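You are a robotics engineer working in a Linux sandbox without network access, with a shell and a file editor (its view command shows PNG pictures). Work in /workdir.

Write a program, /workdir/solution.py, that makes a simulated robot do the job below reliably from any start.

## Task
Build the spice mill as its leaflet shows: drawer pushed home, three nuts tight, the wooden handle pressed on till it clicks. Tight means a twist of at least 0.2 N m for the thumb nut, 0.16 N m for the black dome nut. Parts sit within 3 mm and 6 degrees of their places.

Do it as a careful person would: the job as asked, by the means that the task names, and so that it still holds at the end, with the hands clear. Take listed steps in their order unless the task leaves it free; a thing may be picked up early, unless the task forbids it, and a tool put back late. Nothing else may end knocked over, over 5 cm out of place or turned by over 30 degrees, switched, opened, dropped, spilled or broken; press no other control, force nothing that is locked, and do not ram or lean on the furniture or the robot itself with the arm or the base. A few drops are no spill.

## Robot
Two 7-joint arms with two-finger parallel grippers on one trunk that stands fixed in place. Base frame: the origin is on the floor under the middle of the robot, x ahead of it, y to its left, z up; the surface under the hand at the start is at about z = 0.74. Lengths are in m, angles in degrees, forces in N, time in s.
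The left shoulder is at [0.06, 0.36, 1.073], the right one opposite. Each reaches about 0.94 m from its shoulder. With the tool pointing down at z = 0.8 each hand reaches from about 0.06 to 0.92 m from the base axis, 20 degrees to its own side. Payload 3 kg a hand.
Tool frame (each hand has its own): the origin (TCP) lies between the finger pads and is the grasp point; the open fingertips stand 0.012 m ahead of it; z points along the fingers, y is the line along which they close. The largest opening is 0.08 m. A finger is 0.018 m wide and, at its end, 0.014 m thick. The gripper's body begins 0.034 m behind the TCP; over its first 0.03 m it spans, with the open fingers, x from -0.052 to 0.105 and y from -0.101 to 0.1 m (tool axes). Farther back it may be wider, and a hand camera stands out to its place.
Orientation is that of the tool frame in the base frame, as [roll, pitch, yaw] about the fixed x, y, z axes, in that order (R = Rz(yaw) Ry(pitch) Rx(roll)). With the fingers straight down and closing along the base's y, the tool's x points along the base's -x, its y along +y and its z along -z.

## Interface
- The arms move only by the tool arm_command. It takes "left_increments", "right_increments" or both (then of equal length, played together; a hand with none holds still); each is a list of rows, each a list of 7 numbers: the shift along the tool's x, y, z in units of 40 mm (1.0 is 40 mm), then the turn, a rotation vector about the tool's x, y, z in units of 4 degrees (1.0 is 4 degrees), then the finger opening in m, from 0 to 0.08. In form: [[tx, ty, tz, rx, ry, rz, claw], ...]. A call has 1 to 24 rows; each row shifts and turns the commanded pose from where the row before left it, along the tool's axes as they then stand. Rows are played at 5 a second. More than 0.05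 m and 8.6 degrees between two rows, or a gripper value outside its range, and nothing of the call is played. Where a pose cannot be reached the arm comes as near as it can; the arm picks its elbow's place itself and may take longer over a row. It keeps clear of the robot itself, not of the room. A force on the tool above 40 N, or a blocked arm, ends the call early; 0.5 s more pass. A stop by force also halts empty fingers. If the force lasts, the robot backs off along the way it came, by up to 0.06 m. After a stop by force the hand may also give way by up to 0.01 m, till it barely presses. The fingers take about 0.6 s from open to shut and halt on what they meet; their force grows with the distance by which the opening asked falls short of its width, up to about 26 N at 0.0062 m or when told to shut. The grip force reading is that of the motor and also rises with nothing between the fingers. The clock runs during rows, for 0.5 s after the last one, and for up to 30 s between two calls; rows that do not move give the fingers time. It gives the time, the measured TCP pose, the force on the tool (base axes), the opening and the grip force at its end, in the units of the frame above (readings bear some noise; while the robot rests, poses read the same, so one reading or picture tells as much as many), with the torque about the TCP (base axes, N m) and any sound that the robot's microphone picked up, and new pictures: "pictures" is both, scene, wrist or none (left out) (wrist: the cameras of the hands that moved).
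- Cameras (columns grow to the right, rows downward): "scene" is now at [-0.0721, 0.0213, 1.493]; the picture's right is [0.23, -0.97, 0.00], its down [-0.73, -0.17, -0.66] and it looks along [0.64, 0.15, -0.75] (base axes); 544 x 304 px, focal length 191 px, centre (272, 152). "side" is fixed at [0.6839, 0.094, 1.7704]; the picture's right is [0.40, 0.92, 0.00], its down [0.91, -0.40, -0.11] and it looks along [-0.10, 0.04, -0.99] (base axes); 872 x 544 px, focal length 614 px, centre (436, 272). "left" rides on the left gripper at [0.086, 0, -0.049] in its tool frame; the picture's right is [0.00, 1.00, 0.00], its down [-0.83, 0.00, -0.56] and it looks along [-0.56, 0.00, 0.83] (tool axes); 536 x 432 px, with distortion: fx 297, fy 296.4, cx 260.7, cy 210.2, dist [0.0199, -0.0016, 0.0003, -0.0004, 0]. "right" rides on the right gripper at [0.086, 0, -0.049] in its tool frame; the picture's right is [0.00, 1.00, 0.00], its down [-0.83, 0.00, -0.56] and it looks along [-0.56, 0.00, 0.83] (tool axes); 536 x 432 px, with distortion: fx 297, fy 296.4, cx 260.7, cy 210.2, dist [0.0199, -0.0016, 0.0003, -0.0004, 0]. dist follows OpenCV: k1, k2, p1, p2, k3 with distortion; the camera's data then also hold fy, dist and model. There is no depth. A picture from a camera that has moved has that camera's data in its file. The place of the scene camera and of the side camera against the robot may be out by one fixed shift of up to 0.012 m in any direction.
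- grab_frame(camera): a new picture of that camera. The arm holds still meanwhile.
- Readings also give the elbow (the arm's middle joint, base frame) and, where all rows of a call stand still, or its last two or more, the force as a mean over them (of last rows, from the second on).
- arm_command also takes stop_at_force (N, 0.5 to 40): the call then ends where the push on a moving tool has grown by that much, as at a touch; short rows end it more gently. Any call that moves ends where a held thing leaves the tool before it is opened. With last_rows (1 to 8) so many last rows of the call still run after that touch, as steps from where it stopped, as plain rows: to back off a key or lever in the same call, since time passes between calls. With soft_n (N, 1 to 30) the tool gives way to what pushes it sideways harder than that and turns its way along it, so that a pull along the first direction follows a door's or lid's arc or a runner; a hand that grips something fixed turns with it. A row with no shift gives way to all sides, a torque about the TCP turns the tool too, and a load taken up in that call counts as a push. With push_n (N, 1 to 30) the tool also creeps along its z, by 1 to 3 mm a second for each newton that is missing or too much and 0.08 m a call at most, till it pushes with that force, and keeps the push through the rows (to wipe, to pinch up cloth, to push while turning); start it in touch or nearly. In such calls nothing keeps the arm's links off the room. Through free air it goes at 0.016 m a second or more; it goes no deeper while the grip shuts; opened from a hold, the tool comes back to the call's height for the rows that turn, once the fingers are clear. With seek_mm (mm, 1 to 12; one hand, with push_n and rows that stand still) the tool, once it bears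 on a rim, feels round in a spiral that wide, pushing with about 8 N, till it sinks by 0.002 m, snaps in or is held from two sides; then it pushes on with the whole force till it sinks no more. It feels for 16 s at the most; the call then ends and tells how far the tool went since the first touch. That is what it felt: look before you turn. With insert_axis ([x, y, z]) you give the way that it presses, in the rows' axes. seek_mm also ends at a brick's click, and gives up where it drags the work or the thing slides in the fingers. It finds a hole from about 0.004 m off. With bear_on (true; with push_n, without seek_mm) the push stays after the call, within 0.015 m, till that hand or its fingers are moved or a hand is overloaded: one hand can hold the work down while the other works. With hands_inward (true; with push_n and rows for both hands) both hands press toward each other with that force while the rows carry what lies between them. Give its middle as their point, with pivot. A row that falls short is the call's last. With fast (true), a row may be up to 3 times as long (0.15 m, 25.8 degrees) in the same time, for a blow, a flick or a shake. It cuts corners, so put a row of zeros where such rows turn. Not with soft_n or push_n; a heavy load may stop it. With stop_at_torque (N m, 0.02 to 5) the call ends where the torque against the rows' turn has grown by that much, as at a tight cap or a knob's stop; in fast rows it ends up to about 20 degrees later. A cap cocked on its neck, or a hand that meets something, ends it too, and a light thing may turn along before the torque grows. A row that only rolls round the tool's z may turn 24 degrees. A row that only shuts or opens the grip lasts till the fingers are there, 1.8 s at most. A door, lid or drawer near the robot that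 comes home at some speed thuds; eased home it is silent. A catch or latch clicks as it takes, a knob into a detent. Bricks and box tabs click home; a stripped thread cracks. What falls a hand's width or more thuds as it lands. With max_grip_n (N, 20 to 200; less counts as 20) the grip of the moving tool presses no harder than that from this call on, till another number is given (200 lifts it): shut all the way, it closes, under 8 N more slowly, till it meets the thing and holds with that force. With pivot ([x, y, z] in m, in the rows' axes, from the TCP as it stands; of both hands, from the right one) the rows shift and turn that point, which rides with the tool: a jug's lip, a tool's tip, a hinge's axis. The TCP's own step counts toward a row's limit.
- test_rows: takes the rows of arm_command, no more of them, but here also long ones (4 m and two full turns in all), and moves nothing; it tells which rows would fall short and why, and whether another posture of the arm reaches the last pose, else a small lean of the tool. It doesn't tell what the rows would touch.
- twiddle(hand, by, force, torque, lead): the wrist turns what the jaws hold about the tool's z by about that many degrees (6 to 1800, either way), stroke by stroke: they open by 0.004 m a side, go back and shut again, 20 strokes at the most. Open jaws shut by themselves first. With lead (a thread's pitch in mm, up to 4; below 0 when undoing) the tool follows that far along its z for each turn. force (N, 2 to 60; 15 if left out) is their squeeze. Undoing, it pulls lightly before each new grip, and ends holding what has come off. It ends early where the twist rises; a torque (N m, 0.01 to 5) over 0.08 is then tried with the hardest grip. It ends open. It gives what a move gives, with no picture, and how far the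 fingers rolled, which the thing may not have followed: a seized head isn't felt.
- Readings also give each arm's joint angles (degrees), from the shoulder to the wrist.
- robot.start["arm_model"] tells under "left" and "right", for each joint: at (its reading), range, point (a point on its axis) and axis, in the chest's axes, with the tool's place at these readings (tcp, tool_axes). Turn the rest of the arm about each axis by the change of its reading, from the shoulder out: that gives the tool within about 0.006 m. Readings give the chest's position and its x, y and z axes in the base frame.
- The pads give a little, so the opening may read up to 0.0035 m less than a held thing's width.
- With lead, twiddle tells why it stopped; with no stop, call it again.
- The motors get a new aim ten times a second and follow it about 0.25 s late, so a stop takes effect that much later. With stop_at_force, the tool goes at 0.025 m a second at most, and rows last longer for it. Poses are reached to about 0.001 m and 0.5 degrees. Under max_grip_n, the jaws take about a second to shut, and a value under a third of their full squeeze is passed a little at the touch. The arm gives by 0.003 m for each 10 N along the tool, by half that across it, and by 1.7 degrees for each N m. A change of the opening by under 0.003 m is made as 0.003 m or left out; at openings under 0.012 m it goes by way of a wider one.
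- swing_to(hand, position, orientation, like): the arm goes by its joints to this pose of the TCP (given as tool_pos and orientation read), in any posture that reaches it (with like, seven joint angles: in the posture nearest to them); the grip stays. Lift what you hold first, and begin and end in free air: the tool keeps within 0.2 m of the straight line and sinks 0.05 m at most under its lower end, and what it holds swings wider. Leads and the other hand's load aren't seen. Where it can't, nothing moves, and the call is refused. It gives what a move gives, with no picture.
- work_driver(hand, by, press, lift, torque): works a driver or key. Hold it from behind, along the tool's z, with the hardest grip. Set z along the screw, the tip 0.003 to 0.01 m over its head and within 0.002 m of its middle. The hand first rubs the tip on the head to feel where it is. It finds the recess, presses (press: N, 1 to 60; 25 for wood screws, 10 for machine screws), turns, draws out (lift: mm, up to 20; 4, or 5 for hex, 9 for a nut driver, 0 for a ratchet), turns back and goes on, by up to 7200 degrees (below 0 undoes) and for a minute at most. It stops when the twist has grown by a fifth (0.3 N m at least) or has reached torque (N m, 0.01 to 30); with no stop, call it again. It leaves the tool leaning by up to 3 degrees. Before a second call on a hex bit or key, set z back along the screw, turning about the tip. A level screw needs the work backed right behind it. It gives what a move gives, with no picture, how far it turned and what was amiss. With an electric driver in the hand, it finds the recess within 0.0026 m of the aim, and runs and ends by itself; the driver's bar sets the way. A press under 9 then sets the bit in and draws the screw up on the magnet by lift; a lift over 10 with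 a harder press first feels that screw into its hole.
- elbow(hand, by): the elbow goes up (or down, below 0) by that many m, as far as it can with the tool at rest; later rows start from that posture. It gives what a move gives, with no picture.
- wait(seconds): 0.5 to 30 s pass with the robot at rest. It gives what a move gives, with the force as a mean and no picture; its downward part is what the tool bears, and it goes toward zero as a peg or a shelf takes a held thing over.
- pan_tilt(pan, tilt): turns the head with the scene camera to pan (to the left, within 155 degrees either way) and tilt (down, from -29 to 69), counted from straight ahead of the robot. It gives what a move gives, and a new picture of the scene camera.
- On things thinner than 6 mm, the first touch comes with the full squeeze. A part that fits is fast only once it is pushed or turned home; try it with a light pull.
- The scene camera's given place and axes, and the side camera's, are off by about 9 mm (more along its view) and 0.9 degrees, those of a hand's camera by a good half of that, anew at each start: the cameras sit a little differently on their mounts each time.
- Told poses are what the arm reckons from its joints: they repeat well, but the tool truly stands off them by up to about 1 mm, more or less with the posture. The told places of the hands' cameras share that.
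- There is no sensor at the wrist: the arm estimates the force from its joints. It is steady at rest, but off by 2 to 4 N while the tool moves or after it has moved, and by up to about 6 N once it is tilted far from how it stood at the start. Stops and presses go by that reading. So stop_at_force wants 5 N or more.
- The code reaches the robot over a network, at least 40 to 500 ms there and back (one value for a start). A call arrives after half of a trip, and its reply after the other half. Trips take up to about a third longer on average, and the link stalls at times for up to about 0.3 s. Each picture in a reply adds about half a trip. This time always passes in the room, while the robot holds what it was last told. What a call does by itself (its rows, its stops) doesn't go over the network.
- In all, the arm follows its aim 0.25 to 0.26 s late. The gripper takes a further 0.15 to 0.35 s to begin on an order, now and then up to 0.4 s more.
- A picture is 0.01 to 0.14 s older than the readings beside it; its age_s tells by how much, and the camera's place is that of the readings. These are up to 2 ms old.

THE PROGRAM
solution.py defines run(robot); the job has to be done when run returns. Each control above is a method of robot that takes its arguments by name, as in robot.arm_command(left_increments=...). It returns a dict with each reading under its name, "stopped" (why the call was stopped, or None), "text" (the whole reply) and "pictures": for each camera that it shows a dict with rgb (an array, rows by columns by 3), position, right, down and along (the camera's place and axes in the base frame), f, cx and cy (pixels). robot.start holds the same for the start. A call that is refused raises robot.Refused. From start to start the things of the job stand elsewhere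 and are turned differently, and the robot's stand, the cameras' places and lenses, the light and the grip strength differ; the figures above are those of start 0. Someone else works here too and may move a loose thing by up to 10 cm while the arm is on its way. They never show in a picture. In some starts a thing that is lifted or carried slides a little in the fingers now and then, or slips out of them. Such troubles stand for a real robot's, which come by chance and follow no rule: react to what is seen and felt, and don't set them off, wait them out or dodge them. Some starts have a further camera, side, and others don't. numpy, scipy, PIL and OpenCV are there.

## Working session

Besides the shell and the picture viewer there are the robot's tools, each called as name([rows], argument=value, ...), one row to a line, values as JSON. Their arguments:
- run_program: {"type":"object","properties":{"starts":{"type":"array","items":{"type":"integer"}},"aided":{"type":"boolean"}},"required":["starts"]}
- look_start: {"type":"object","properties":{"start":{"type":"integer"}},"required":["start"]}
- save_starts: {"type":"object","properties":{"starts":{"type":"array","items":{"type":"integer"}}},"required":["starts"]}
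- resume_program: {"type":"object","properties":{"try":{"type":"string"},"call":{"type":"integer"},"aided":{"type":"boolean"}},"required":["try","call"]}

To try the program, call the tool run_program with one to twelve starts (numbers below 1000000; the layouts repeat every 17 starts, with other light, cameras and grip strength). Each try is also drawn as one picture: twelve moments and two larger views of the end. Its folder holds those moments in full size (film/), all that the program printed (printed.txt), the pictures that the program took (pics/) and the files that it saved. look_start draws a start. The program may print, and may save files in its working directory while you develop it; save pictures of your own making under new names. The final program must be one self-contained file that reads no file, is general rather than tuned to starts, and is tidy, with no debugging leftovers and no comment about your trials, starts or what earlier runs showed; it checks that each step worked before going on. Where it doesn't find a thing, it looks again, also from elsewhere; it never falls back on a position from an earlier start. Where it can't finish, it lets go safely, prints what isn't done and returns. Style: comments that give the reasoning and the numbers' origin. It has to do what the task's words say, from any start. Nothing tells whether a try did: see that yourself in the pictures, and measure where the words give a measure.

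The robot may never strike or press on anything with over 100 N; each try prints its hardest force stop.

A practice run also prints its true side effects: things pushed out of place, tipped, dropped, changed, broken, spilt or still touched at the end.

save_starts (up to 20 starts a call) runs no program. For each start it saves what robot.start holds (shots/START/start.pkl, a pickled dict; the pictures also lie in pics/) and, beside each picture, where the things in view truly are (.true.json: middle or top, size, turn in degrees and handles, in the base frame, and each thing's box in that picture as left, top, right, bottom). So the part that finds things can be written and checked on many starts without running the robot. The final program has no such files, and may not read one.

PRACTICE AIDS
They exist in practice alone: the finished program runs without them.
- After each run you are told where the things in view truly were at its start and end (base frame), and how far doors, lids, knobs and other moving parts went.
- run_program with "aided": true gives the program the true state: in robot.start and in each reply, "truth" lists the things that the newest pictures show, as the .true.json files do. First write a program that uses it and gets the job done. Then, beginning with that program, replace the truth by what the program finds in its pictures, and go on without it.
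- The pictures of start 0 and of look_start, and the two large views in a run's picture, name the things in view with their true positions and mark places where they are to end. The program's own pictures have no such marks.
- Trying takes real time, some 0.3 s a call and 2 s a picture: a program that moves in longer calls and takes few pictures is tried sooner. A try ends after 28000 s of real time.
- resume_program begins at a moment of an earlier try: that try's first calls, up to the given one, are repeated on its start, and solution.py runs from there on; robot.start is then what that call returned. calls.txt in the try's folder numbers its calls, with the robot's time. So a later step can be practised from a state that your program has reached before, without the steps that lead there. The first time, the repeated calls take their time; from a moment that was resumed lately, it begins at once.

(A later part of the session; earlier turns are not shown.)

```bash
cd /workdir; cat src/h_plan.py
```

```text
# ---------------------------------------------------------------------------
# Planning: which hand takes a thing how, and where there is room for it.
# ---------------------------------------------------------------------------

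HOVER = mm(z=-75)   # from this far back the camera looks straight at the grasp point
LIFT = np.array([0, 0, 0.01])
HEADINGS = np.arange(0, 360, 15)
MIDDLE = np.array([0.5, 0.03, TABLE])   # where both arms reach easily

# The case is lifted from inside its recess, with the palm slanting between the posts.
CASE_GRASPS = [Grasp(fingertips(57.5, spin=spin), 15) for spin in (45, 135, 225, 315)]
CASE_FOOT = np.vstack([CASE.edges[CASE.edges[:, 2] == 0, :3], CASE.skin[::40, :3] * [1, 1, 0]])


def drawer_path(case):
    step = STEPS[0]
    return np.vstack([apply(case @ shift(*share * step.back) @ step.leave, DRAWER.edges[::3, :3]) for share in (0, 0.5, 1.2)])


def uncovered(relief, part):
    return relief.clears(skin_toward(part, part.middle + [0, 0, 9])[0], 0, -4)


class Planner:
    def __init__(self, robot):
        self.arms = [Arm(robot, side) for side in ("left", "right")]
        self.things = []   # what lies about
        self.mill = []     # the case and the parts that sit on it
        self.touched, self.upset = None, set()   # the kind of part last touched, and those that may have tumbled
        # Till the table has been seen, the arms keep high and hardly wider than they stand at first.
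        width = max(0.52, *(np.abs(arm.bulk(arm.joints)[:, 1]).max() + 0.06 for arm in self.arms)) + 0.04
        wide = np.abs(GRID.points(*np.indices(GRID.shape))[..., 1]) > width
        self.table, self.scenery = ~wide, np.where(wide, 2, CEILING - 0.02).astype(np.float32)
        self.failures, self.dice = 0, np.random.default_rng(0)
        self.used = []   # the grasps that have been made

    @property
    def case(self):
        return self.mill[0].pose

    def fitted(self, name):
        return [part for part in self.mill if part.name == name][-1]

    def loose(self, name):
        return [thing for thing in self.things if thing.name == name]

    def missing(self, kind):
        return kind.count - sum(thing.kind is kind for thing in self.others() + [arm.load for arm in self.arms if arm.load])

    def rests(self, kind):
        return kind.rests + kind.tumbles * (kind in self.upset)

    def others(self, *things):
        return [thing for thing in self.things + self.mill if thing not in things]

    def other_arm(self, arm):
        return self.arms[arm is self.arms[0]]

    def relief(self, *without):
        """After a failure, chance has a say in the costs, so that another way is tried; after two, the palm's margins give by 2 mm."""
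        return Relief(np.maximum(self.scenery, heights(self.others(*without), GRID)), self.arms,
                      lambda: self.failures * self.dice.random(), 2 * (self.failures > 1))

    @staticmethod
    def to_part(relief, arm, part, grasp):
        tools = part.pose @ part.kind.turns @ grasp.pose
        return cheapest(relief.way(arm, [tool @ HOVER, tool], grasp.opening) for tool in tools)

    @staticmethod
    def to_goal(relief, arm, goals, grasp, back, swivel=0):
        """The way in with the part, and out again without it.  `goals` are poses of the part with a cost each."""
        ways = []
        for goal, cost in goals:
            tool = goal @ grasp.pose
            entry = shift(*back + 12 * MM * unit(back)) @ tool
            above = [mm(z=150) @ entry] * int(back[2] < MM)   # the drawer would hide the case from the camera
            turned = [goal @ rz(share * swivel) @ grasp.pose for share in (1, 0, -1, 0) if swivel]
            ways.append(relief.way(arm, [*above, entry, tool, *turned, tool @ HOVER], grasp.opening, cost, tool))
        return cheapest(ways)

    def transfer(self, part, goals, back, swivel=0):
        """The cheapest grasp in which one hand can both take the part and bring it to a goal, with the way to the part."""
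        relief, best = self.relief(part), (np.inf, None)
        if not uncovered(relief, part):
            return None
        for grasp, arm in product(part.kind.grasps, self.arms):
            cost = grasp.cost + 0.5 * self.failures * self.used.count(grasp)
            there = cost < best[0] and (grasp.firm or back is LIFT) and self.to_part(relief, arm, part, grasp)
            on = there and cost + there.cost < best[0] and self.to_goal(relief, arm, goals, grasp, back, swivel)
            if on and cost + there.cost + on.cost < best[0]:
                best = cost + there.cost + on.cost, (grasp, there)
        return best[1]

    def goals(self, step):
        """The poses in which a part may be left on the mill, and the way back from them."""
        turns = [(turn, 0) for turn in step.kind.turns]
        if step.kind.name == "crank":
            turns = [(rz(heading), cost) for heading, cost in self.crank_headings()]
        base = self.fitted(step.on).pose
        return [(base @ step.leave @ turn, cost) for turn, cost in turns], base[:3, :3] @ step.back

    def spare_places(self, part):
        """Roomy patches of table that both hands reach, away from the mill; for each, the part's poses there."""
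        free = np.uint8(self.table & (self.relief().top == 0))
        free[GRID.index(drawer_path(self.case))] = 0
        room = cv2.distanceTransform(free, cv2.DIST_L2, 5) * GRID.cell - part.shape.radius
        points = GRID.points(*np.indices(GRID.shape))
        merit = (np.minimum(room, 0.05) + np.minimum(norm(points - self.case[:3, 3], axis=2), 0.18) / 2
                 - 0.6 * norm(points - MIDDLE, axis=2) ** 2 - (room < 0.01))
        spots = []
        while merit.max() > 0:
            spots.append(points[np.unravel_index(np.argmax(merit), GRID.shape)])
            merit[norm(points - spots[-1], axis=2) < 0.07] = 0
        steady = part.kind.rests[:1] + [rest for rest in part.kind.tumbles if not 5 < tilt_of(rest) < 45]
        return [shift(*spot) @ rz(HEADINGS[::2]) @ rest for rest in steady for spot in spots]

    def can_take(self, part, *without):
        relief = self.relief(part, *without)
        return uncovered(relief, part) and any(self.to_part(relief, arm, part, grasp) for grasp in part.kind.grasps for arm in self.arms)

    def to_nut(self, relief, nut, arms, hand=True):
        """Straight down onto a nut whose underside ends at this pose, with room to spin the hand."""
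        grasp = KINDS["nut"].grasps[0]
        tools = nut @ rz(HEADINGS) @ grasp.pose
        if relief.tightness(tools[::2], grasp.opening) == np.inf:
            return None
        return cheapest(relief.way(arm, [tool @ HOVER, tool], grasp.opening, hand=hand) for arm in arms for tool in tools[::2])

    def two_handed(self, relief, ways, second):
        """The cheapest pair of one of these ways and the other hand's way, as `second` plans it, with their cost."""
        pairs = []
        for first in filter(None, ways):
            other = self.other_arm(first.arm)
            parked, relief.rivals[other] = relief.rivals[other], first.arm.bulk(first.arm.follow(first.joints, first.tool))
            way = second(other, first.tool)
            relief.rivals[other] = parked
            pairs += [(first.cost + way.cost, first, way)] if way else []
        return min(pairs, key=lambda pair: pair[0], default=None)

    def to_fork(self, relief, crank):
        """One hand's way to hold the crank's end between its fingers, lying level under the other, which turns the dome nut."""
        tools = {lean: crank @ mm(83.5, 0, -2) @ ry(lean) @ rz(180) @ DOWN @ mm(z=-7) for lean in (80, 70)}
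        forks = [relief.way(arm, [mm(z=20) @ tool @ mm(z=-60), tool @ mm(z=-30), tool], 0.02, (80 - lean) / 20)
                 for arm in self.arms for lean, tool in tools.items()]
        return self.two_handed(relief, forks, lambda arm, _: self.to_nut(relief, crank @ mm(z=10), [arm], hand=False))

    def to_handover(self, relief, giver, grasp):
        """One hand's way to hold its load out to the other, which faces it and takes it with its fingers crosswise."""
        def taking(arm, offered):
            tools = offered @ inv(giver.grasp.pose) @ rz([90, 270]) @ grasp.pose
            return cheapest(relief.way(arm, [tool @ HOVER, tool], grasp.opening, hand=False) for tool in tools)

        offers = [shift(*MIDDLE) @ shift(z=0.28) @ rz(heading) @ rx(90 * giver.outward) @ rz(spin)
                  for heading in (0, -25, 25) for spin in HEADINGS[1::2]]
        return self.two_handed(relief, [relief.way(giver, [tool @ HOVER, tool], giver.grasp.opening) for tool in offers], taking)

    def crank_headings(self, enough=24, swings=(-7, 7)):
        """Where the crank may point while the dome nut is tightened, with a cost: the nearer to
        the drawer's end the better, and it should not matter if it swings a little when let go."""
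        fitted_by_then = [thing for thing in self.things if thing.kind.grasps and thing.name != "handle"]
        relief, found = self.relief(*fitted_by_then, *(part for part in self.mill if part.name in ("crank", "dome"))), []
        for heading in sorted(wrap(HEADINGS), key=abs):
            crank = self.case @ mm(z=133) @ rz(heading)
            pair = len(found) < enough and self.to_fork(relief, crank)
            if pair:
                found.append((heading, pair[0] + abs(heading) / 60 + 2 * sum(not self.to_fork(relief, crank @ rz(swing)) for swing in swings)))
        return found

    def to_knob(self, relief, x):
        """The way for shut fingers to push the drawer's knob from x mm before the case's middle till it is home."""
        ways = []
        for arm, (lean, spin) in product(self.arms, ((-26, 180), (-21, 180), (52, 0))):
            lead = 12 * abs(np.sin(np.radians(lean))) + 9 * np.cos(np.radians(lean))   # of the fingertips' front corner
            start, end = (self.case @ fingertips(20, lean, at + lead, spin) for at in (x + 8, 94.5))
            ways.append(relief.way(arm, [start @ HOVER, start, end], 0, lean > 0))
        return cheapest(ways)

    def awkwardness(self, drawer):
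        """A cost for building the mill where the case now is; infinite if the drawer or the hands lack room."""
        if not self.relief(drawer, self.mill[0]).clears(drawer_path(self.case), 8, 4):
            return np.inf
        relief, (goals, back) = self.relief(drawer), self.goals(STEPS[0])
        ways = [self.to_knob(relief, 143), *(self.to_nut(relief, self.case @ mm(x, 0, 113), self.arms) for x in (64, -64)),
                cheapest(self.to_goal(relief, arm, goals, grasp, back) for grasp in drawer.kind.grasps for arm in self.arms)]
        headings = self.crank_headings(4, ()) if all(ways) else []
        if len(headings) < 2:
            return np.inf
        return sum(way.cost for way in ways) + min(cost for _, cost in headings) + 2 * (not self.transfer(drawer, goals, back))

    def hindered(self):
        """How many parts the growing mill would keep the hands from, each at its turn."""
        things, mill, count = self.things, self.mill, 0
        self.things, self.mill = list(things), list(mill)
        for step in STEPS:
            for part in self.loose(step.kind.name)[:1]:
                count += apart(part.pose, self.case) < 0.3 and not self.can_take(part) and self.can_take(part, *self.mill)
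                self.things.remove(part)
            self.mill.append(Thing(step.kind, self.fitted(step.on).pose @ step.seat))
        self.things, self.mill = things, mill
        return count

    def case_places(self, drawer):
        """Free places for the case with room for the drawer, the near and central ones first."""
        case, start, tried = self.mill[0], self.case, []
        places = np.array([shift(x, y, TABLE) @ rz(heading) for x, y, heading in
                           product(np.arange(0.36, 0.7, 0.015), np.arange(-0.18, 0.32, 0.015), HEADINGS)])
        for foot in CASE_FOOT[::12], CASE_FOOT:   # a few of its points sort out most places
            places = places[self.table[GRID.index(apply(places, foot))].all(1)]
            places = places[self.relief(case).clears(apply(places, foot), 12, -1)]
        places = places[self.relief(case, drawer).clears(apply(places, drawer_path(np.eye(4))[::5]), 10, 4)]
        turns = wrap(np.degrees(np.arctan2(places[:, 1, 0], places[:, 0, 0])) - yaw_of(start))
        costs = (norm(places[:, :3, 3] - start[:3, 3], axis=1) + 2 * norm(places[:, :3, 3] - MIDDLE, axis=1)) / 0.1 + np.abs(turns) / 60
        for place in places[np.argsort(costs)]:
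            if len(tried) < 60 and not any(apart(place, T) < 0.04 and angle_of(inv(place) @ T) < 20 for T in tried):
                tried.append(place)
        return tried

    def carry(self, goal):
        """A grasp of the case, the way to it, and the case's poses on its short, low way to the goal."""
        start, relief = self.case, self.relief(self.mill[0])
        path = np.array([between(start, goal, share) for share in np.linspace(0, 1, 25)])
        # The arm sags by 5 mm under the case's 17 N.
        path = [*shift(z=relief.grown(6)[GRID.index(apply(path, CASE_FOOT))].max() + 15 * MM) @ path[::4], goal]
        way = cheapest(relief.way(arm, [start @ grasp.pose @ HOVER, *np.array([start, *path]) @ grasp.pose], 0.016,
                                  tool=start @ grasp.pose) for arm in self.arms for grasp in CASE_GRASPS)
        return way and (Grasp(inv(start) @ way.tool, 15), way, path)

    def case_move(self):
        """How to carry the case to the best place for building; None if it stands there."""
        if not self.loose("drawer"):
            raise Trouble("the drawer is not in sight")
        drawer, case, start, best = self.loose("drawer")[0], self.mill[0], self.case, (np.inf, None)
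        for goal in [start, *self.case_places(drawer)]:
            # A move has its price, and the case may end a few degrees off, so there must be room for that too.
            cost = (goal is not start) * (9 + apart(goal, start) / 0.1)
            turns = (0,) if goal is start else (-3, 3)
            for turn in turns:
                case.pose = goal @ rz(turn)
                cost += self.awkwardness(drawer) / len(turns) if cost < best[0] else 0
            cost += 12 * self.hindered() if cost < best[0] else 0
            case.pose = start
            move = None if goal is start or cost >= best[0] else self.carry(goal)
            if cost < best[0] and (move or goal is start):
                best = cost, move
        if best[0] == np.inf:
            raise Trouble("there is no place for the case with room for the drawer")
        return best[1]
```

```bash
cd /workdir; cat src/i_job.py
```

```text
# ---------------------------------------------------------------------------
# Looking and handling.
# ---------------------------------------------------------------------------

# The left camera's x and y, how far it looks up from straight down, and where to; the right one mirrors it.
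SURVEY = [(0.34, 0.31, 8, 15), (0.44, 0.31, 12, 25), (0.52, 0.31, 26, 80), (0.56, 0.31, 14, 25), (0.65, 0.31, 28, 55),
          (0.65, 0.28, 34, 5), (0.63, 0.15, 40, 0), (0.63, 0.11, 26, -45), (0.55, 0.11, 18, -90), (0.46, 0.11, 18, -125),
          (0.42, 0.13, 15, -60)]
AROUND_CASE = np.array([(x, y, 0) for x in range(-96, 97, 16) for y in np.linspace(-73, 73, 10) if abs(x) == 96 or abs(y) == 73]) * MM


class Hands(Planner):
    views = ()   # of the last survey

    def travel(self, arm, joints, goal):
        body = [PALM_POINTS, finger_points(arm.opening)]
        if arm.load:
            body.append(apply(inv(arm.grasp.pose), arm.load.shape.edges[:, :3]))
        relief, other = self.relief(), self.other_arm(arm)
        relief.rivals[arm] = other.bulk(other.joints)
        for _ in range(4):
            route = relief.route(arm, joints, goal, np.vstack(body))
            if route:
                break
            # The hand may stand too close to something for any swing, so it feels its way toward free air.
            arm.feel(shift(*0.03 * unit(MIDDLE + [0, 0, 0.45] - arm.tool[:3, 3])) @ arm.tool, 4 * MM, 10)
        else:
            raise Trouble(f"the {arm.side} arm finds no clear way")
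        start, stops = route
        if apart(start, arm.tool) > MM:
            arm.move(start)
        for k, (posture, tool) in enumerate(stops):
            if not k or tool is not stops[k - 1][1]:
                (arm.carry if arm.load else arm.swing)(posture, tool)

    def park(self, arm):
        if apart(arm.tool, arm.park) > 0.01:
            self.travel(arm, arm.park_joints, arm.park)

    def go(self, way, alone=True):
        if not way:
            raise Trouble("no hand has room to get there")
        if alone:
            self.park(self.other_arm(way.arm))
        self.travel(way.arm, way.joints, way.hover)
        if not way.arm.load:
            way.arm.grip(way.opening)
        return way.arm

    def glance(self, tools):
        """The view, in a list, from whichever of these poses a hand gets to most easily; no view if it gets to none."""
        relief = self.relief()
        way = cheapest(relief.way(arm, [tool], 0.08) for tool in tools for arm in self.arms)
        return [self.go(way).look()] if way else []

    def scan(self):
        """Pictures of the whole table by both hand cameras, from other places after each failure."""
        views, aside = [], 0.02 * np.sin(2.4 * self.failures)
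        for arm in self.arms:
            self.park(self.other_arm(arm))
            own, relief = [], self.relief()
            for x, y, lean, heading in SURVEY:
                camera = shift(x + aside, y * arm.outward, 1.11) @ rz(heading * arm.outward + 500 * aside) @ ry(-lean)
                way = relief.way(arm, [camera @ DOWN @ rz(90) @ inv(CAMERA)], 0.08)
                if way:
                    own.append(self.go(way).look())
            if arm.cast is None:
                calibrate(arm, own)
            views += own
        return views

    def measure(self, things, views, doubt, frame=None):
        """Fits things to the views as one; returns whether they are borne out there."""
        before = [thing.pose for thing in things]
        fit(things, views, doubt, self.others(*things), frame)
        seen = evidence(things, views, self.others(*things), 0.5) > CONVINCING
        for thing, T in zip(things, before):
            thing.pose = thing.pose if seen else T
        return seen

    def survey(self):
        """Keeps what is still where it was, finds what is not, and maps the rest."""
        views = self.views = self.scan()
        finder = Finder(views, self.rests, self.table)
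        # What may have tumbled is found afresh, and now and then all is, but for what is stuck on the mill, where the finder does not look.
        self.things = [thing for thing in self.things
                       if (self.failures % 3 < 2 and thing.kind not in self.upset or thing.middle[2] > TABLE + 0.06)
                       and self.measure([thing], nearest_views(views, thing), thing.doubt)]
        if not (self.mill and self.measure(self.mill, nearest_views(views, self.mill[0]), self.mill[0].doubt)):
            self.find_mill(finder)
        self.find_crank(nearest_views(views, self.mill[0]))
        for kind in KINDS.values():
            for _ in range(self.missing(kind)):
                self.things += filter(None, [finder.find(kind, self.others())])
        self.check_last(finder)
        self.table, self.scenery = scenery(views, self.others())
        if len(self.mill) == 1:
            self.find_opening(views)

    def look_in_shade(self, kind):
        """At the mill's foot, where a round part may have rolled, colours drown in shade and half
        the views are blocked.  So there every place is tried for the part's outline."""
        others, best, found = self.others(), 0.27, []   # the case's own edges can score up to 0.25
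        for place, rest in product(apply(self.case, AROUND_CASE), self.rests(kind)):
            views = [view for view in self.views if not hidden(place[None], view.eye, others)[0]]
            for yaw in range(0, 360, 45 if 1 < tilt_of(rest) < 179 else 360):
                part = Thing(kind, shift(*place[:2], TABLE) @ rz(yaw) @ rest)
                near = nearest_views(views, part, 3)
                fit([part], near, (7, 7, 0, 0, 0, 18), others)
                merit = evidence([part], near, others, 0.5)
                if merit > best and not any(overlap(part, other) for other in others):
                    best, found = merit, [part]
        self.things += found

    def check_last(self, finder):
        """The part fitted last may have come off again; then it shows better on the table than on the mill."""
        last = self.mill[-1]
        stray = len(self.mill) > 1 and finder.find(last.kind, self.others())
        if stray:
            on_mill, on_table = (evidence([thing], nearest_views(finder.views, thing), self.others(last)) for thing in (last, stray))
            if on_table > on_mill:
                self.mill.pop()
                self.things.append(stray)

    def find_mill(self, finder):
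        case = finder.find(KINDS["case"], self.things)
        if not case:
            raise Trouble("the case is not in sight")
        if self.mill and case.pose[:3, 0] @ self.case[:3, 0] < 0:   # it is taken not to have been turned about
            case.pose = case.pose @ rz(180)
        self.mill = [case] + [Thing(part.kind, case.pose @ inv(self.case) @ part.pose) for part in self.mill[1:]]

    def find_crank(self, views):
        """On the mill the crank turns freely, with the handle if that is on, so all its headings are tried."""
        riders = [part for part in self.mill if part.name in ("crank", "handle")]
        others, turns = self.others(*riders), self.case @ rz(HEADINGS) @ inv(self.case)
        guesses = [[Thing(part.kind, T @ part.pose) for part in riders] for T in turns if riders]
        for guess in guesses:
            fit(guess, views, CRANK_SLACK, others, guess[0].pose)
        for part, seen in zip(riders, max(guesses, key=lambda guess: evidence(guess, views, others), default=())):
            part.pose = seen.pose

    def find_opening(self, views):
        """Turns the case's +x to its open end.  Where the views show neither end well, a hand goes to look at one."""
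        ends = self.case @ rz([0, 180])
        for lean in 48, 40, 55, 33:
            votes = np.array([openness(end, views, self.things) for end in ends])
            if np.ptp(votes) > 1:
                self.mill[0].pose = ends[votes.argmax()]
                return
            cameras = [(end, end @ mm(72, 0, 24) @ rz(aside) @ ry(lean) @ mm(z=260) @ DOWN) for end in ends for aside in (-25, 0, 25)]
            views = views + self.glance(camera @ rz(spin) @ inv(CAMERA) for end, camera in cameras for spin in (0, 90, 180, 270)
                                        if not hidden(apply(end, END_WALL), camera[:3, 3], self.things).any())
        raise Trouble("the case's open end is not in sight")

    def level_mill(self):
        level = shift(z=TABLE - self.case[2, 3])
        for part in self.mill:
            part.pose = level @ part.pose

    def measure_mill(self, views, *held):
        """An arm misjudges its own height by up to 1 mm, so to each view the mill may stand a little high or low."""
        self.level_mill()
        self.things += held   # what the hand holds hides a piece of the mill
        seen = self.measure(self.mill, views, (2, 2, 0.8, 0, 0, 1.5))
        self.things = [thing for thing in self.things if thing not in held]
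        if not seen:
            raise Trouble("the mill is not where it was")

    def examine(self, part):
        """Close looks from three sides tell in which of several ways a part lies."""
        views, rests, others = [], self.rests(part.kind), self.others(part)
        for headings in HEADINGS.reshape(3, -1)[:, 2:6]:
            views += self.glance(shift(*part.middle) @ rz(heading) @ ry(lean) @ DOWN @ mm(z=-100) for heading in headings for lean in (0, 30, 50))
        place = min((part.pose @ inv(rest) for rest in rests), key=tilt_of)
        guesses = [guess for rest in rests for guess in swivelled(Thing(part.kind, shift(*place[:2, 3], TABLE) @ rz(yaw_of(place)) @ rest))]
        for guess in guesses:
            fit([guess], views, 1.3 * guess.doubt, others)
        part.pose = max(part, *guesses, key=lambda guess: evidence([guess], views, others, 0.5)).pose
        if part.name == "nut" and not 20 < tilt_of(part.pose) < 160:
            # Either way up its outline is much the same, so the neck's rim decides: it scores 0.3, a plain top 0.05.
            neck = Thing(NECK, shift(*part.middle[:2], TABLE))
            part.pose = neck.pose @ NUT_ON_HEAD if evidence([neck], views, others, 1) > 0.14 else neck.pose
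        if not self.measure([part], views, part.doubt):
            raise Trouble(f"the {part.name} is not where it was")

    def take(self, part, grasp, way):
        """Looks at the part from close by, grips it and checks the grip by its width."""
        arm, held = self.go(way), inv(part.pose) @ way.tool
        if not self.measure([part], [arm.look()], np.where(np.isin(np.arange(6), (0, 1, 5)), 1.5, 0.3) * part.doubt):
            raise Trouble(f"the {part.name} is not where it was")
        tool = part.pose @ held
        self.touched = part.kind
        self.used.append(grasp)
        arm.exit = grasp.opening, tool @ HOVER
        arm.move(tool @ mm(z=-40))
        if arm.feel(tool, 3 * MM, 8) > 2.5 * MM and arm.feel(tool, 2 * MM, 10) > 2.5 * MM:
            raise Trouble(f"the fingers met something on their way to the {part.name}")
        if abs(arm.grip(0) - grasp.width + MM) > 2.5 * MM:
            raise Trouble(f"the fingers closed to {arm.opening / MM:.1f} mm, which is not the {part.name}'s width")
        self.things.remove(part)
        arm.load, arm.grasp, arm.exit = part, grasp, None
        arm.move(mm(z=20) @ arm.tool, 6 * MM)
        return arm

    @staticmethod
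    def let_go(arm):
        """Opens the fingers a little and draws them back along themselves."""
        arm.load, arm.exit = None, (arm.grasp.opening, arm.tool @ HOVER)
        arm.leave()

    def set_down(self, arm, places):
        """Puts what the hand holds on the table, at the first of the places that it can reach."""
        part, relief = arm.load, self.relief()
        way = next(filter(None, (self.to_goal(relief, arm, [(T, 0) for T in poses], arm.grasp, LIFT) for poses in places)), None)
        self.go(way)
        arm.feel(mm(z=-1) @ way.tool)
        part.pose = way.tool @ inv(arm.grasp.pose)
        self.things.append(part)
        self.let_go(arm)
        if not self.measure([part], [arm.look()], (4, 4, 0, 0, 0, part.doubt[5])):
            raise Trouble(f"the {part.name} is not where it was put")

    def set_aside(self, part, helps=lambda: True):
        """Moves a part to a place where that helps, if there is one; returns whether it did."""
        start = part.pose
        for poses in self.spare_places(part) if self.can_take(part) else ():
            goals = []
            for part.pose in poses if self.transfer(part, [(T, 0) for T in poses], LIFT) else ():
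                goals += [(part.pose, 0)] if helps() else []
            part.pose = start
            plan = self.transfer(part, goals, LIFT)
            if plan:
                self.set_down(self.take(part, *plan), [[T for T, _ in goals]])
                return True
        return False

    def turn_over(self, part):
        """Stands a part that is on its head upright, by passing it from one hand to the other."""
        relief, upright = self.relief(part), min(part.kind.grasps, key=lambda grasp: tilt_of(grasp.pose @ DOWN) + grasp.cost)
        plans = [(grasp, self.to_part(relief, arm, part, grasp)) for grasp in part.kind.grasps for arm in self.arms if tilt_of(grasp.pose) < 30]
        giver = self.take(part, *min(plans, key=lambda plan: plan[0].cost + plan[1].cost if plan[1] else np.inf))
        _, offer, way = self.to_handover(relief, giver, upright) or (0, None, None)
        self.go(offer).move(offer.tool)
        taker = self.go(way, alone=False)
        taker.exit = upright.opening, way.hover
        taker.move(way.tool @ mm(z=-25))
        if taker.feel(way.tool, 3 * MM, 8) > 3 * MM or abs(taker.grip(0) - upright.width + MM) > 2.5 * MM:
            raise Trouble(f"the hands did not meet at the {part.name}")
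        taker.load, taker.grasp, taker.exit = part, upright, None
        self.let_go(giver)
        self.set_down(taker, self.spare_places(part))

    def fetch(self, step):
        """Takes a part of the step's kind.  One that no hand can bring straight to the mill
        is first put down where a hand can, and parts that are in the way are set aside."""
        for _ in range(4):
            parts, (goals, back) = self.loose(step.kind.name), self.goals(step)
            for part in parts:
                if len({round(tilt_of(rest)) for rest in self.rests(part.kind)}) > 1 and part.middle[2] < TABLE + 0.06:
                    self.examine(part)
                if tilt_of(part.pose) > 160:
                    self.turn_over(part)
                plan = self.transfer(part, goals, back, step.swivel)
                if plan:
                    return self.take(part, *plan)
            if not parts:
                # Only the crank is long and light enough to lie on a small part and hide it.
                any(self.set_aside(crank) for crank in self.loose("crank") if crank.middle[2] > TABLE + 14 * MM)
                raise Trouble(f"no {step.kind.name} is in sight")
            near = sorted((thing for thing in self.things if thing.kind.grasps and thing is not part),
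                          key=lambda thing: apart(thing.pose, part.pose))[:3]
            if not (self.set_aside(part, lambda: self.transfer(part, goals, back, step.swivel))
                    or any(self.set_aside(thing, lambda: self.can_take(part)) for thing in near
                           if not self.can_take(part) and self.can_take(part, thing))):
                break
        raise Trouble(f"no hand can get at the {step.kind.name}")

    def insert(self, arm, step):
        """Brings the held part to the mill, sees where both are, and feels the part in."""
        part, (goals, back) = arm.load, self.goals(step)
        way = self.to_goal(self.relief(), arm, goals, arm.grasp, back, step.swivel)
        if not way:
            raise Trouble(f"there is no room to fit the {part.name}")
        base = self.fitted(step.on)
        goal = inv(base.pose) @ way.tool @ inv(arm.grasp.pose)
        self.go(way)
        view = arm.look()
        part.pose = arm.tool @ inv(arm.grasp.pose)
        self.measure_mill([view], part)
        # The pads fix the part along their closing line; it can only have slid between them, or drooped, the more the
        # farther from its middle it is held.  A view from the side tells little along the line of sight, which is x here.
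        droop = 1.5 + norm(part.middle[:2] - arm.tool[:2, 3]) / (25 * MM)
        trust = 1 if view.eye[2] > part.middle[2] + 0.03 else 0.35
        fit([part], [view], (2 * trust, 0.3, 2, 0.3, droop * trust, 0.3), self.mill, arm.tool @ ry(30))
        if base.name == "crank":   # from the side its droop shows well, but not its heading
            fit([base], [view], (0.3, 0.3, 1.5, 1, 4, 0.7), [part, *self.others(base)], base.pose)
        held, part.pose = inv(part.pose) @ arm.tool, base.pose @ goal
        arm.exit = arm.grasp.opening, shift(*back + 6 * MM * unit(back)) @ part.pose @ held
        self.feel_in(arm, step, part.pose, held, back)
        self.mill.append(part)
        self.let_go(arm)

    def feel_in(self, arm, step, goal, held, back):
        """Presses the part toward its goal; where it meets a rim, tries again a little to one side or turned."""
        outward, sideways = unit(back), self.case[:3, 1]

        def aim(angle, gap):
            return shift(*MM * nudge @ [np.cross(sideways, outward), sideways] + gap * outward) @ goal @ rz(angle) @ held

        def swivel(end, gap):
            if end != angle:
                arm.rows([arm.tool, *aim(np.linspace(angle, end, 2 + int(abs(end - angle) / 4)), gap)])
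            return end

        def press():
            arm.feel(aim(angle, -1.5 * MM))
            return (arm.tool - aim(angle, 0))[:3, 3] @ outward

        tries, angle, gap, least = [(np.zeros(2), step.sweeps[0])], 0, norm(back) + 2 * MM, np.inf
        while tries:
            nudge, (first, last) = tries.pop(0)
            arm.move(aim(angle, gap + 3 * MM), 8 * MM)
            angle = swivel(first, gap + 3 * MM)
            gap = press()
            if first != last and 3 * MM < gap < norm(back) - 5 * MM:
                angle = swivel(last, gap - 1.5 * MM)   # which makes the arm bear on it with 5 N
                gap = press()
            if gap < step.sunk:
                swivel(0 if first != last else angle, 0.5 * MM)
                return
            arm.move(shift(*3 * MM * outward) @ arm.tool, 4 * MM)
            if gap < least - 4 * MM:   # it has met a deeper rim, and the search begins anew from here
                least, tries = gap, list(product([nudge, *nudge + step.nudges], step.sweeps))[1:]
        raise Trouble(f"the {step.kind.name} does not go on")
```

```bash
cd /workdir; cat src/j_build.py
```

```text
# ---------------------------------------------------------------------------
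# The job.  Each piece of work may be begun anew after a failure: it first
# looks at how far things have got.
# ---------------------------------------------------------------------------

ATTEMPTS = 6
THREAD = 2160            # the nuts take six turns of 1 mm
STROKE = 170             # of the wrist, in degrees
ARM_OF_CRANK = 0.0835    # from the spindle to the pin


class Builder(Hands):
    near = None    # the arm that has just let go of a part on the mill
    finished = 0   # how many pieces of work on that part are done

    def inspect(self, arm, step):
        """Looks at the mill; returns how far the step's part is from its seat, in mm along the seat's axes."""
        view, part = arm.look(), self.fitted(step.kind.name)
        self.measure_mill([view])
        if not self.measure([part], [view], step.slack, part.pose):
            raise Trouble(f"the {part.name} does not show on the mill")
        return (inv(self.fitted(step.on).pose @ step.seat) @ part.pose)[:3, 3] / MM

    def settle_case(self):
        """Moves the case if the drawer or the hands lack room where it stands."""
        for _ in range(3):
            move = self.case_move()
            if not move:
                return
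            self.move_case(*move)

    def move_case(self, grasp, way, path):
        arm = self.go(way)
        arm.grip(0)
        self.measure_mill([arm.look()])
        tool = self.case @ grasp.pose
        arm.exit = 0, tool @ HOVER
        arm.move(tool @ mm(z=-20))
        if arm.feel(tool) > 2 * MM or abs(arm.grip(0.08) - grasp.width) > 4 * MM:
            raise Trouble("the fingers found no hold in the case")
        # One run of rows that ends as high as it began, since the arm sags under the case.
        stops = [tool, *(T @ grasp.pose for T in path)]
        stopped = arm.rows([tool] + [T for a, b in zip(stops, stops[1:]) for T in steps_to(a, b, 6 * MM)] + stops[-1:] * 2)
        self.mill[0].pose = arm.tool @ inv(grasp.pose) if stopped else path[-1]
        arm.exit = 0, arm.tool @ HOVER
        arm.leave()
        if stopped:
            raise Trouble(f"the case did not get to its place: {stopped}")
        self.measure_mill([arm.look()])

    def push_drawer(self, step):
        drawer = self.fitted("drawer")
        knob = (inv(self.case) @ drawer.pose @ mm(64.5))[0, 3] / MM
        way = self.to_knob(self.relief(drawer), knob)
        arm = self.go(way)
        start, end = (inv(self.case) @ T for T in (way.hover @ inv(HOVER), way.tool))
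        for pushes in range(4):
            # From in front a picture gives the drawer's depth to 3 mm only, so the push goes on till it
            # is stopped, or else so far beyond home that the case slides.
            if self.inspect(arm, step)[0] < 4 and pushes:
                drawer.pose = self.case @ step.seat
                return
            arm.exit = 0, self.case @ start @ HOVER
            arm.move(self.case @ start)
            arm.exit = 0, self.case @ end @ HOVER
            drawer.pose = self.case @ shift(max(0, arm.feel(self.case @ mm(-3.5) @ end, 3 * MM, 15) - 5 * MM)) @ step.seat
            arm.move(shift(*6 * MM * self.case[:3, 0]) @ arm.tool)
            arm.leave()
        raise Trouble("the drawer is not home")

    def screw(self, way, step, tighten, alone=True):
        """Sets the fingers round a nut, has it tightened, and checks that it is at its seat."""
        arm, nut, grasp = self.go(way, alone), self.fitted(step.kind.name), KINDS["nut"].grasps[0]
        held = inv(self.case @ step.seat) @ way.tool
        self.inspect(arm, step)
        tool = self.case @ mm(z=max(0, THREAD - nut.turned) / 360) @ step.seat @ held
        arm.exit = grasp.opening, tool @ HOVER
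        arm.move(tool @ mm(z=-30))
        if arm.feel(tool, 3 * MM, 8) > 3 * MM:
            raise Trouble(f"the fingers met something on their way to the {nut.name}")
        tight = tighten(arm, nut)
        nut.pose = self.case @ step.seat
        arm.exit = grasp.opening, arm.tool @ HOVER
        arm.leave()
        height = self.inspect(arm, step)[2]   # good to about 1.5 mm
        if height > 2.5 or not tight:
            nut.turned = min(nut.turned, THREAD - 360 * np.clip(height, 0, 6))
            raise Trouble(f"the {nut.name} is not tight on its seat")
        nut.pose = self.case @ step.seat
        return arm

    @staticmethod
    def wind_back(arm):
        """Rolls the open fingers back for a stroke that keeps the last joint from the ends of its range:
        there the arm swings its elbow sideways, and there may be a wall."""
        arm.grip(KINDS["nut"].grasps[0].opening)
        back = arm.signs[6] * arm.joints[6] + STROKE / 2
        arm.rows(arm.tool @ rz(np.linspace(0, -back, 2 + int(abs(back) / 15))))

    def spin(self, arm, nut, till=THREAD + 900):
        """Spins a nut on till it has made so many degrees in all, or is tight; returns whether it is.
        The wrist's feeling is rough, so the twist has to rise twice, or thrice running before the thread's end."""
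        stalls = 0
        for _ in range(30):
            self.wind_back(arm)
            if nut.turned > till - 20:
                break
            # 0.3 N m is half as much again as a thumb nut needs, for the same reason.
            stopped = arm.call("twiddle", hand=arm.side, by=min(STROKE, till - nut.turned), lead=1, force=30, torque=0.3)
            nut.turned += arm.reading["fingers rolled"]
            if stopped and "twist" not in stopped:
                self.wind_back(arm)
                raise Trouble(f"the hand was stopped while turning the {nut.name}: {stopped}")
            due = nut.turned > THREAD - 80
            stalls = stalls + 1 if stopped else stalls * due
            if stalls > 2 - due:
                return True
        return False

    def tighten_nut(self, step):
        self.screw(self.to_nut(self.relief(self.fitted("nut")), self.case @ step.seat, self.arms), step, self.spin)

    @property
    def crank_heading(self):
        return yaw_of(inv(self.case) @ self.fitted("crank").pose)

    @property
    def level_crank(self):
        """The crank's pose but for its droop."""
        return self.case @ mm(z=133) @ rz(self.crank_heading)

    def see_crank(self, arm):
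        view, crank = arm.look(), self.fitted("crank")
        self.measure_mill([view])
        handle = [part for part in self.mill if part.name == "handle"]
        if not self.measure([crank, *handle], [view], CRANK_SLACK, crank.pose):
            raise Trouble("the crank does not show on the mill")

    def tighten_dome(self, step):
        """The spindle turns freely, so one hand holds the crank back while the other turns the nut."""
        def plan():
            return self.to_fork(self.relief(self.fitted("crank"), self.fitted("dome")), self.level_crank)

        if not plan():
            costs = [(cost + abs(wrap(heading - self.crank_heading)) / 20, heading) for heading, cost in self.crank_headings()]
            self.aim_crank(step, min(costs, default=(0, 0))[1])
        _, fork, way = plan() or (0, None, None)
        holder = self.go(fork)
        held = inv(self.level_crank) @ fork.tool
        self.see_crank(holder)
        tool = self.level_crank @ held
        holder.exit = fork.opening, tool @ mm(z=-60)
        holder.move(tool @ mm(z=-30))
        if holder.feel(tool, 3 * MM, 8) > 4 * MM:
            raise Trouble("the fingers met the crank's end")
        self.park(self.screw(way, step, self.wrench, alone=False))
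        holder.leave()

    def wrench(self, arm, nut):
        """Quick strokes overshoot and could force the spindle's square round in the crank.  So the dome nut's last
        half turn is made in small steps, and the twist is read from the crank's push on the hand that holds it."""
        def twist():
            return ARM_OF_CRANK * np.dot(arm.reading[self.other_arm(arm).side + "_mean force"], self.fitted("crank").pose[:3, 1])

        self.spin(arm, nut, THREAD - 120)
        arm.call("wait", seconds=1)
        zero, felt, stroke_end = twist(), 0, nut.turned
        for _ in range(60):
            if nut.turned >= stroke_end:
                self.wind_back(arm)
                arm.grip(0)
                stroke_end += STROKE
            # Once seated, the twist grows by 0.0125 N m a degree.
            angle = 12 if felt < 0.05 else 4
            end = arm.tool @ mm(z=angle / 360) @ rz(angle)
            arm.rows([arm.tool, *steps_to(arm.tool, end, MM), *[end] * 4])
            nut.turned, felt = nut.turned + angle, abs(twist() - zero)
            if felt > 0.23:
                # Turning back takes the spindle's square to the middle of its play in the crank.
                arm.rows(arm.tool @ rz(np.linspace(0, -10, 6)))
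                return True
        return False

    def aim_crank(self, step, aim=0):
        """Turns the crank to the drawer's end, or some other heading, by its hub and the dome nut together, which loosens nothing."""
        for _ in range(3):
            crank, off = self.fitted("crank"), wrap(self.crank_heading - aim)
            relief = self.relief(crank, self.fitted("dome"))
            grasps = [mm(z=133) @ fingertips(6, spin=spin) for spin in (0, 90, 180, 270)]
            paths = [self.case @ rz(aim + np.linspace(off, 0, 5)) @ grasp for grasp in grasps]
            way = cheapest(relief.way(arm, [path[0] @ HOVER, *path, path[-1] @ HOVER], 0.038, tool=path[0]) for arm in self.arms for path in paths)
            arm = self.go(way)
            grasp = inv(self.case @ rz(aim + off)) @ way.tool
            self.see_crank(arm)
            if abs(wrap(self.crank_heading - aim)) < 2:
                return
            start, end = self.case @ rz([self.crank_heading, aim]) @ grasp
            arm.exit = way.opening, start @ HOVER
            arm.move(start @ mm(z=-30))
            if arm.feel(start, 3 * MM, 8) > 2.5 * MM or abs(arm.grip(0) - 0.0245) > 3 * MM:
                raise Trouble("the fingers did not close on the crank's hub")
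            arm.exit = way.opening, end @ HOVER
            arm.move(end)
            crank.pose = self.case @ mm(z=133) @ rz(aim)
            arm.leave()
            self.see_crank(arm)
            if abs(wrap(self.crank_heading - aim)) < 3:
                return
        raise Trouble("the crank does not stay where it is turned")

    def press_handle(self, step):
        """Presses with shut fingertips.  The crank gives by 4 degrees till it lies on the thumb nut, and the
        handle clicks only when it stands along its pin, so the tips go with it and then feel to either side."""
        if any(arm.heard for arm in self.arms):
            return
        handle, crank = self.fitted("handle"), self.fitted("crank")
        relief = self.relief(handle, crank)
        tools = crank.pose @ step.leave @ rz(HEADINGS) @ fingertips(36)
        way = cheapest(relief.way(arm, [tool @ HOVER, tool @ mm(z=10)], 0, tool=tool) for arm in self.arms for tool in tools)
        arm = self.go(way)
        held = inv(crank.pose) @ way.tool
        self.see_crank(arm)
        self.check(step, arm)
        level = self.level_crank
        bent = level @ mm(z=5) @ ry(4) @ mm(z=-5) @ held
        arm.exit = 0, level @ held @ HOVER
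        arm.move(level @ held @ mm(z=-8))
        arm.rows([arm.tool, level @ held, *steps_to(level @ held, bent @ mm(z=2), 2 * MM)])
        for force, x, y in (26, 0, 0), (30, 1.5, 0), (30, -1.5, 0), (30, 0, 1.5), (30, 0, -1.5):
            aside = shift(*level[:3, :3] @ [x * MM, y * MM, 0]) @ arm.tool
            if not arm.heard:
                arm.rows([arm.tool, *[aside] * 12, *[arm.tool] * 2], push_n=force)
        arm.line(level @ held @ mm(z=-12), 3 * MM)   # the arm's give comes off this way back
        arm.leave()
        if not arm.heard:
            raise Trouble("the handle has not clicked")

    def over_mill(self):
        return self.go(self.to_nut(self.relief(), self.case @ mm(z=175), self.arms))

    def look_at_mill(self, step):
        """A part that is not found on the table may have fallen into its place, or beside the case."""
        view = self.over_mill().look()
        self.measure_mill([view])
        part = Thing(step.kind, self.fitted(step.on).pose @ step.leave)
        fit([part], [view], step.slack, self.others(), part.pose)
        if evidence([part], [view], self.others(), 0.5) > 0.35:   # the mill's own edges can score up to 0.3 there
            self.mill.append(part)
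            self.finished = 0
        elif self.failures and not step.kind.period and not self.loose(part.name):
            self.look_in_shade(step.kind)

    def check(self, step, arm=None):
        """Sees that the part went as far as it should.  If not, it counts as loose again."""
        arm = arm or self.near or self.over_mill()
        part, off = self.fitted(step.kind.name), self.inspect(arm, step) - (inv(step.seat) @ step.leave)[:3, 3] / MM
        if off[2] > 2.5 + step.slack[2]:
            self.things.append(self.mill.pop())
            raise Trouble(f"the {part.name} stands {off[2]:.0f} mm too high")
        if part.name in ("crank", "dome"):
            self.see_crank(arm)
        elif part.name != "drawer":   # its seat places it more truly than a picture can
            part.pose = self.fitted(step.on).pose @ step.leave

    def build(self, step):
        number = STEPS.index(step) + 1
        if len(self.mill) < number:   # the part before has come off again
            self.build(STEPS[number - 2])
        self.near = None
        self.level_mill()
        if len(self.mill) == number and self.missing(step.kind):
            self.look_at_mill(step)
        if len(self.mill) == number:
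            if step.kind.name == "drawer":
                self.settle_case()
            elif step.kind.name == "handle":
                self.aim_crank(step)
            self.near, self.finished = self.fetch(step), 0
            self.arms[0].heard = self.arms[1].heard = False
            self.insert(self.near, step)
        works = {"drawer": [self.check, self.push_drawer], "nut": [self.check, self.tighten_nut],
                 "dome": [self.check, self.tighten_dome], "handle": [self.press_handle, self.aim_crank]}
        for work in works.get(step.kind.name, [self.check])[self.finished:]:
            self.level_mill()
            work(step)
            self.finished += 1

    def recover(self):
        """Backs out, sees afresh where everything is, and empties the hands."""
        for arm in self.arms:
            arm.leave()
        self.survey()
        for arm in self.arms:
            if arm.load:
                self.set_down(arm, self.spare_places(arm.load))

    def persist(self, step):
        for self.failures in range(ATTEMPTS):
            try:
                if self.failures or not self.mill:
                    self.recover()
                self.build(step)
                return True
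            except Trouble as trouble:
                print(f"Attempt {self.failures + 1} at the {step.kind.name} failed: {trouble}.")
                self.upset |= {step.kind, self.touched}
        return False

    def rest(self):
        for arm in self.arms:
            try:
                arm.leave()
                if arm.load:
                    self.set_down(arm, self.spare_places(arm.load))
                self.park(arm)
            except Trouble as trouble:
                print(f"The {arm.side} arm stays where it is: {trouble}.")


def run(robot):
    builder, left = Builder(robot), list(STEPS)
    while left and builder.persist(left[0]):
        left.pop(0)
    builder.rest()
    print("Not done: " + ", ".join(step.kind.name for step in left) if left else "The mill is built.")
```

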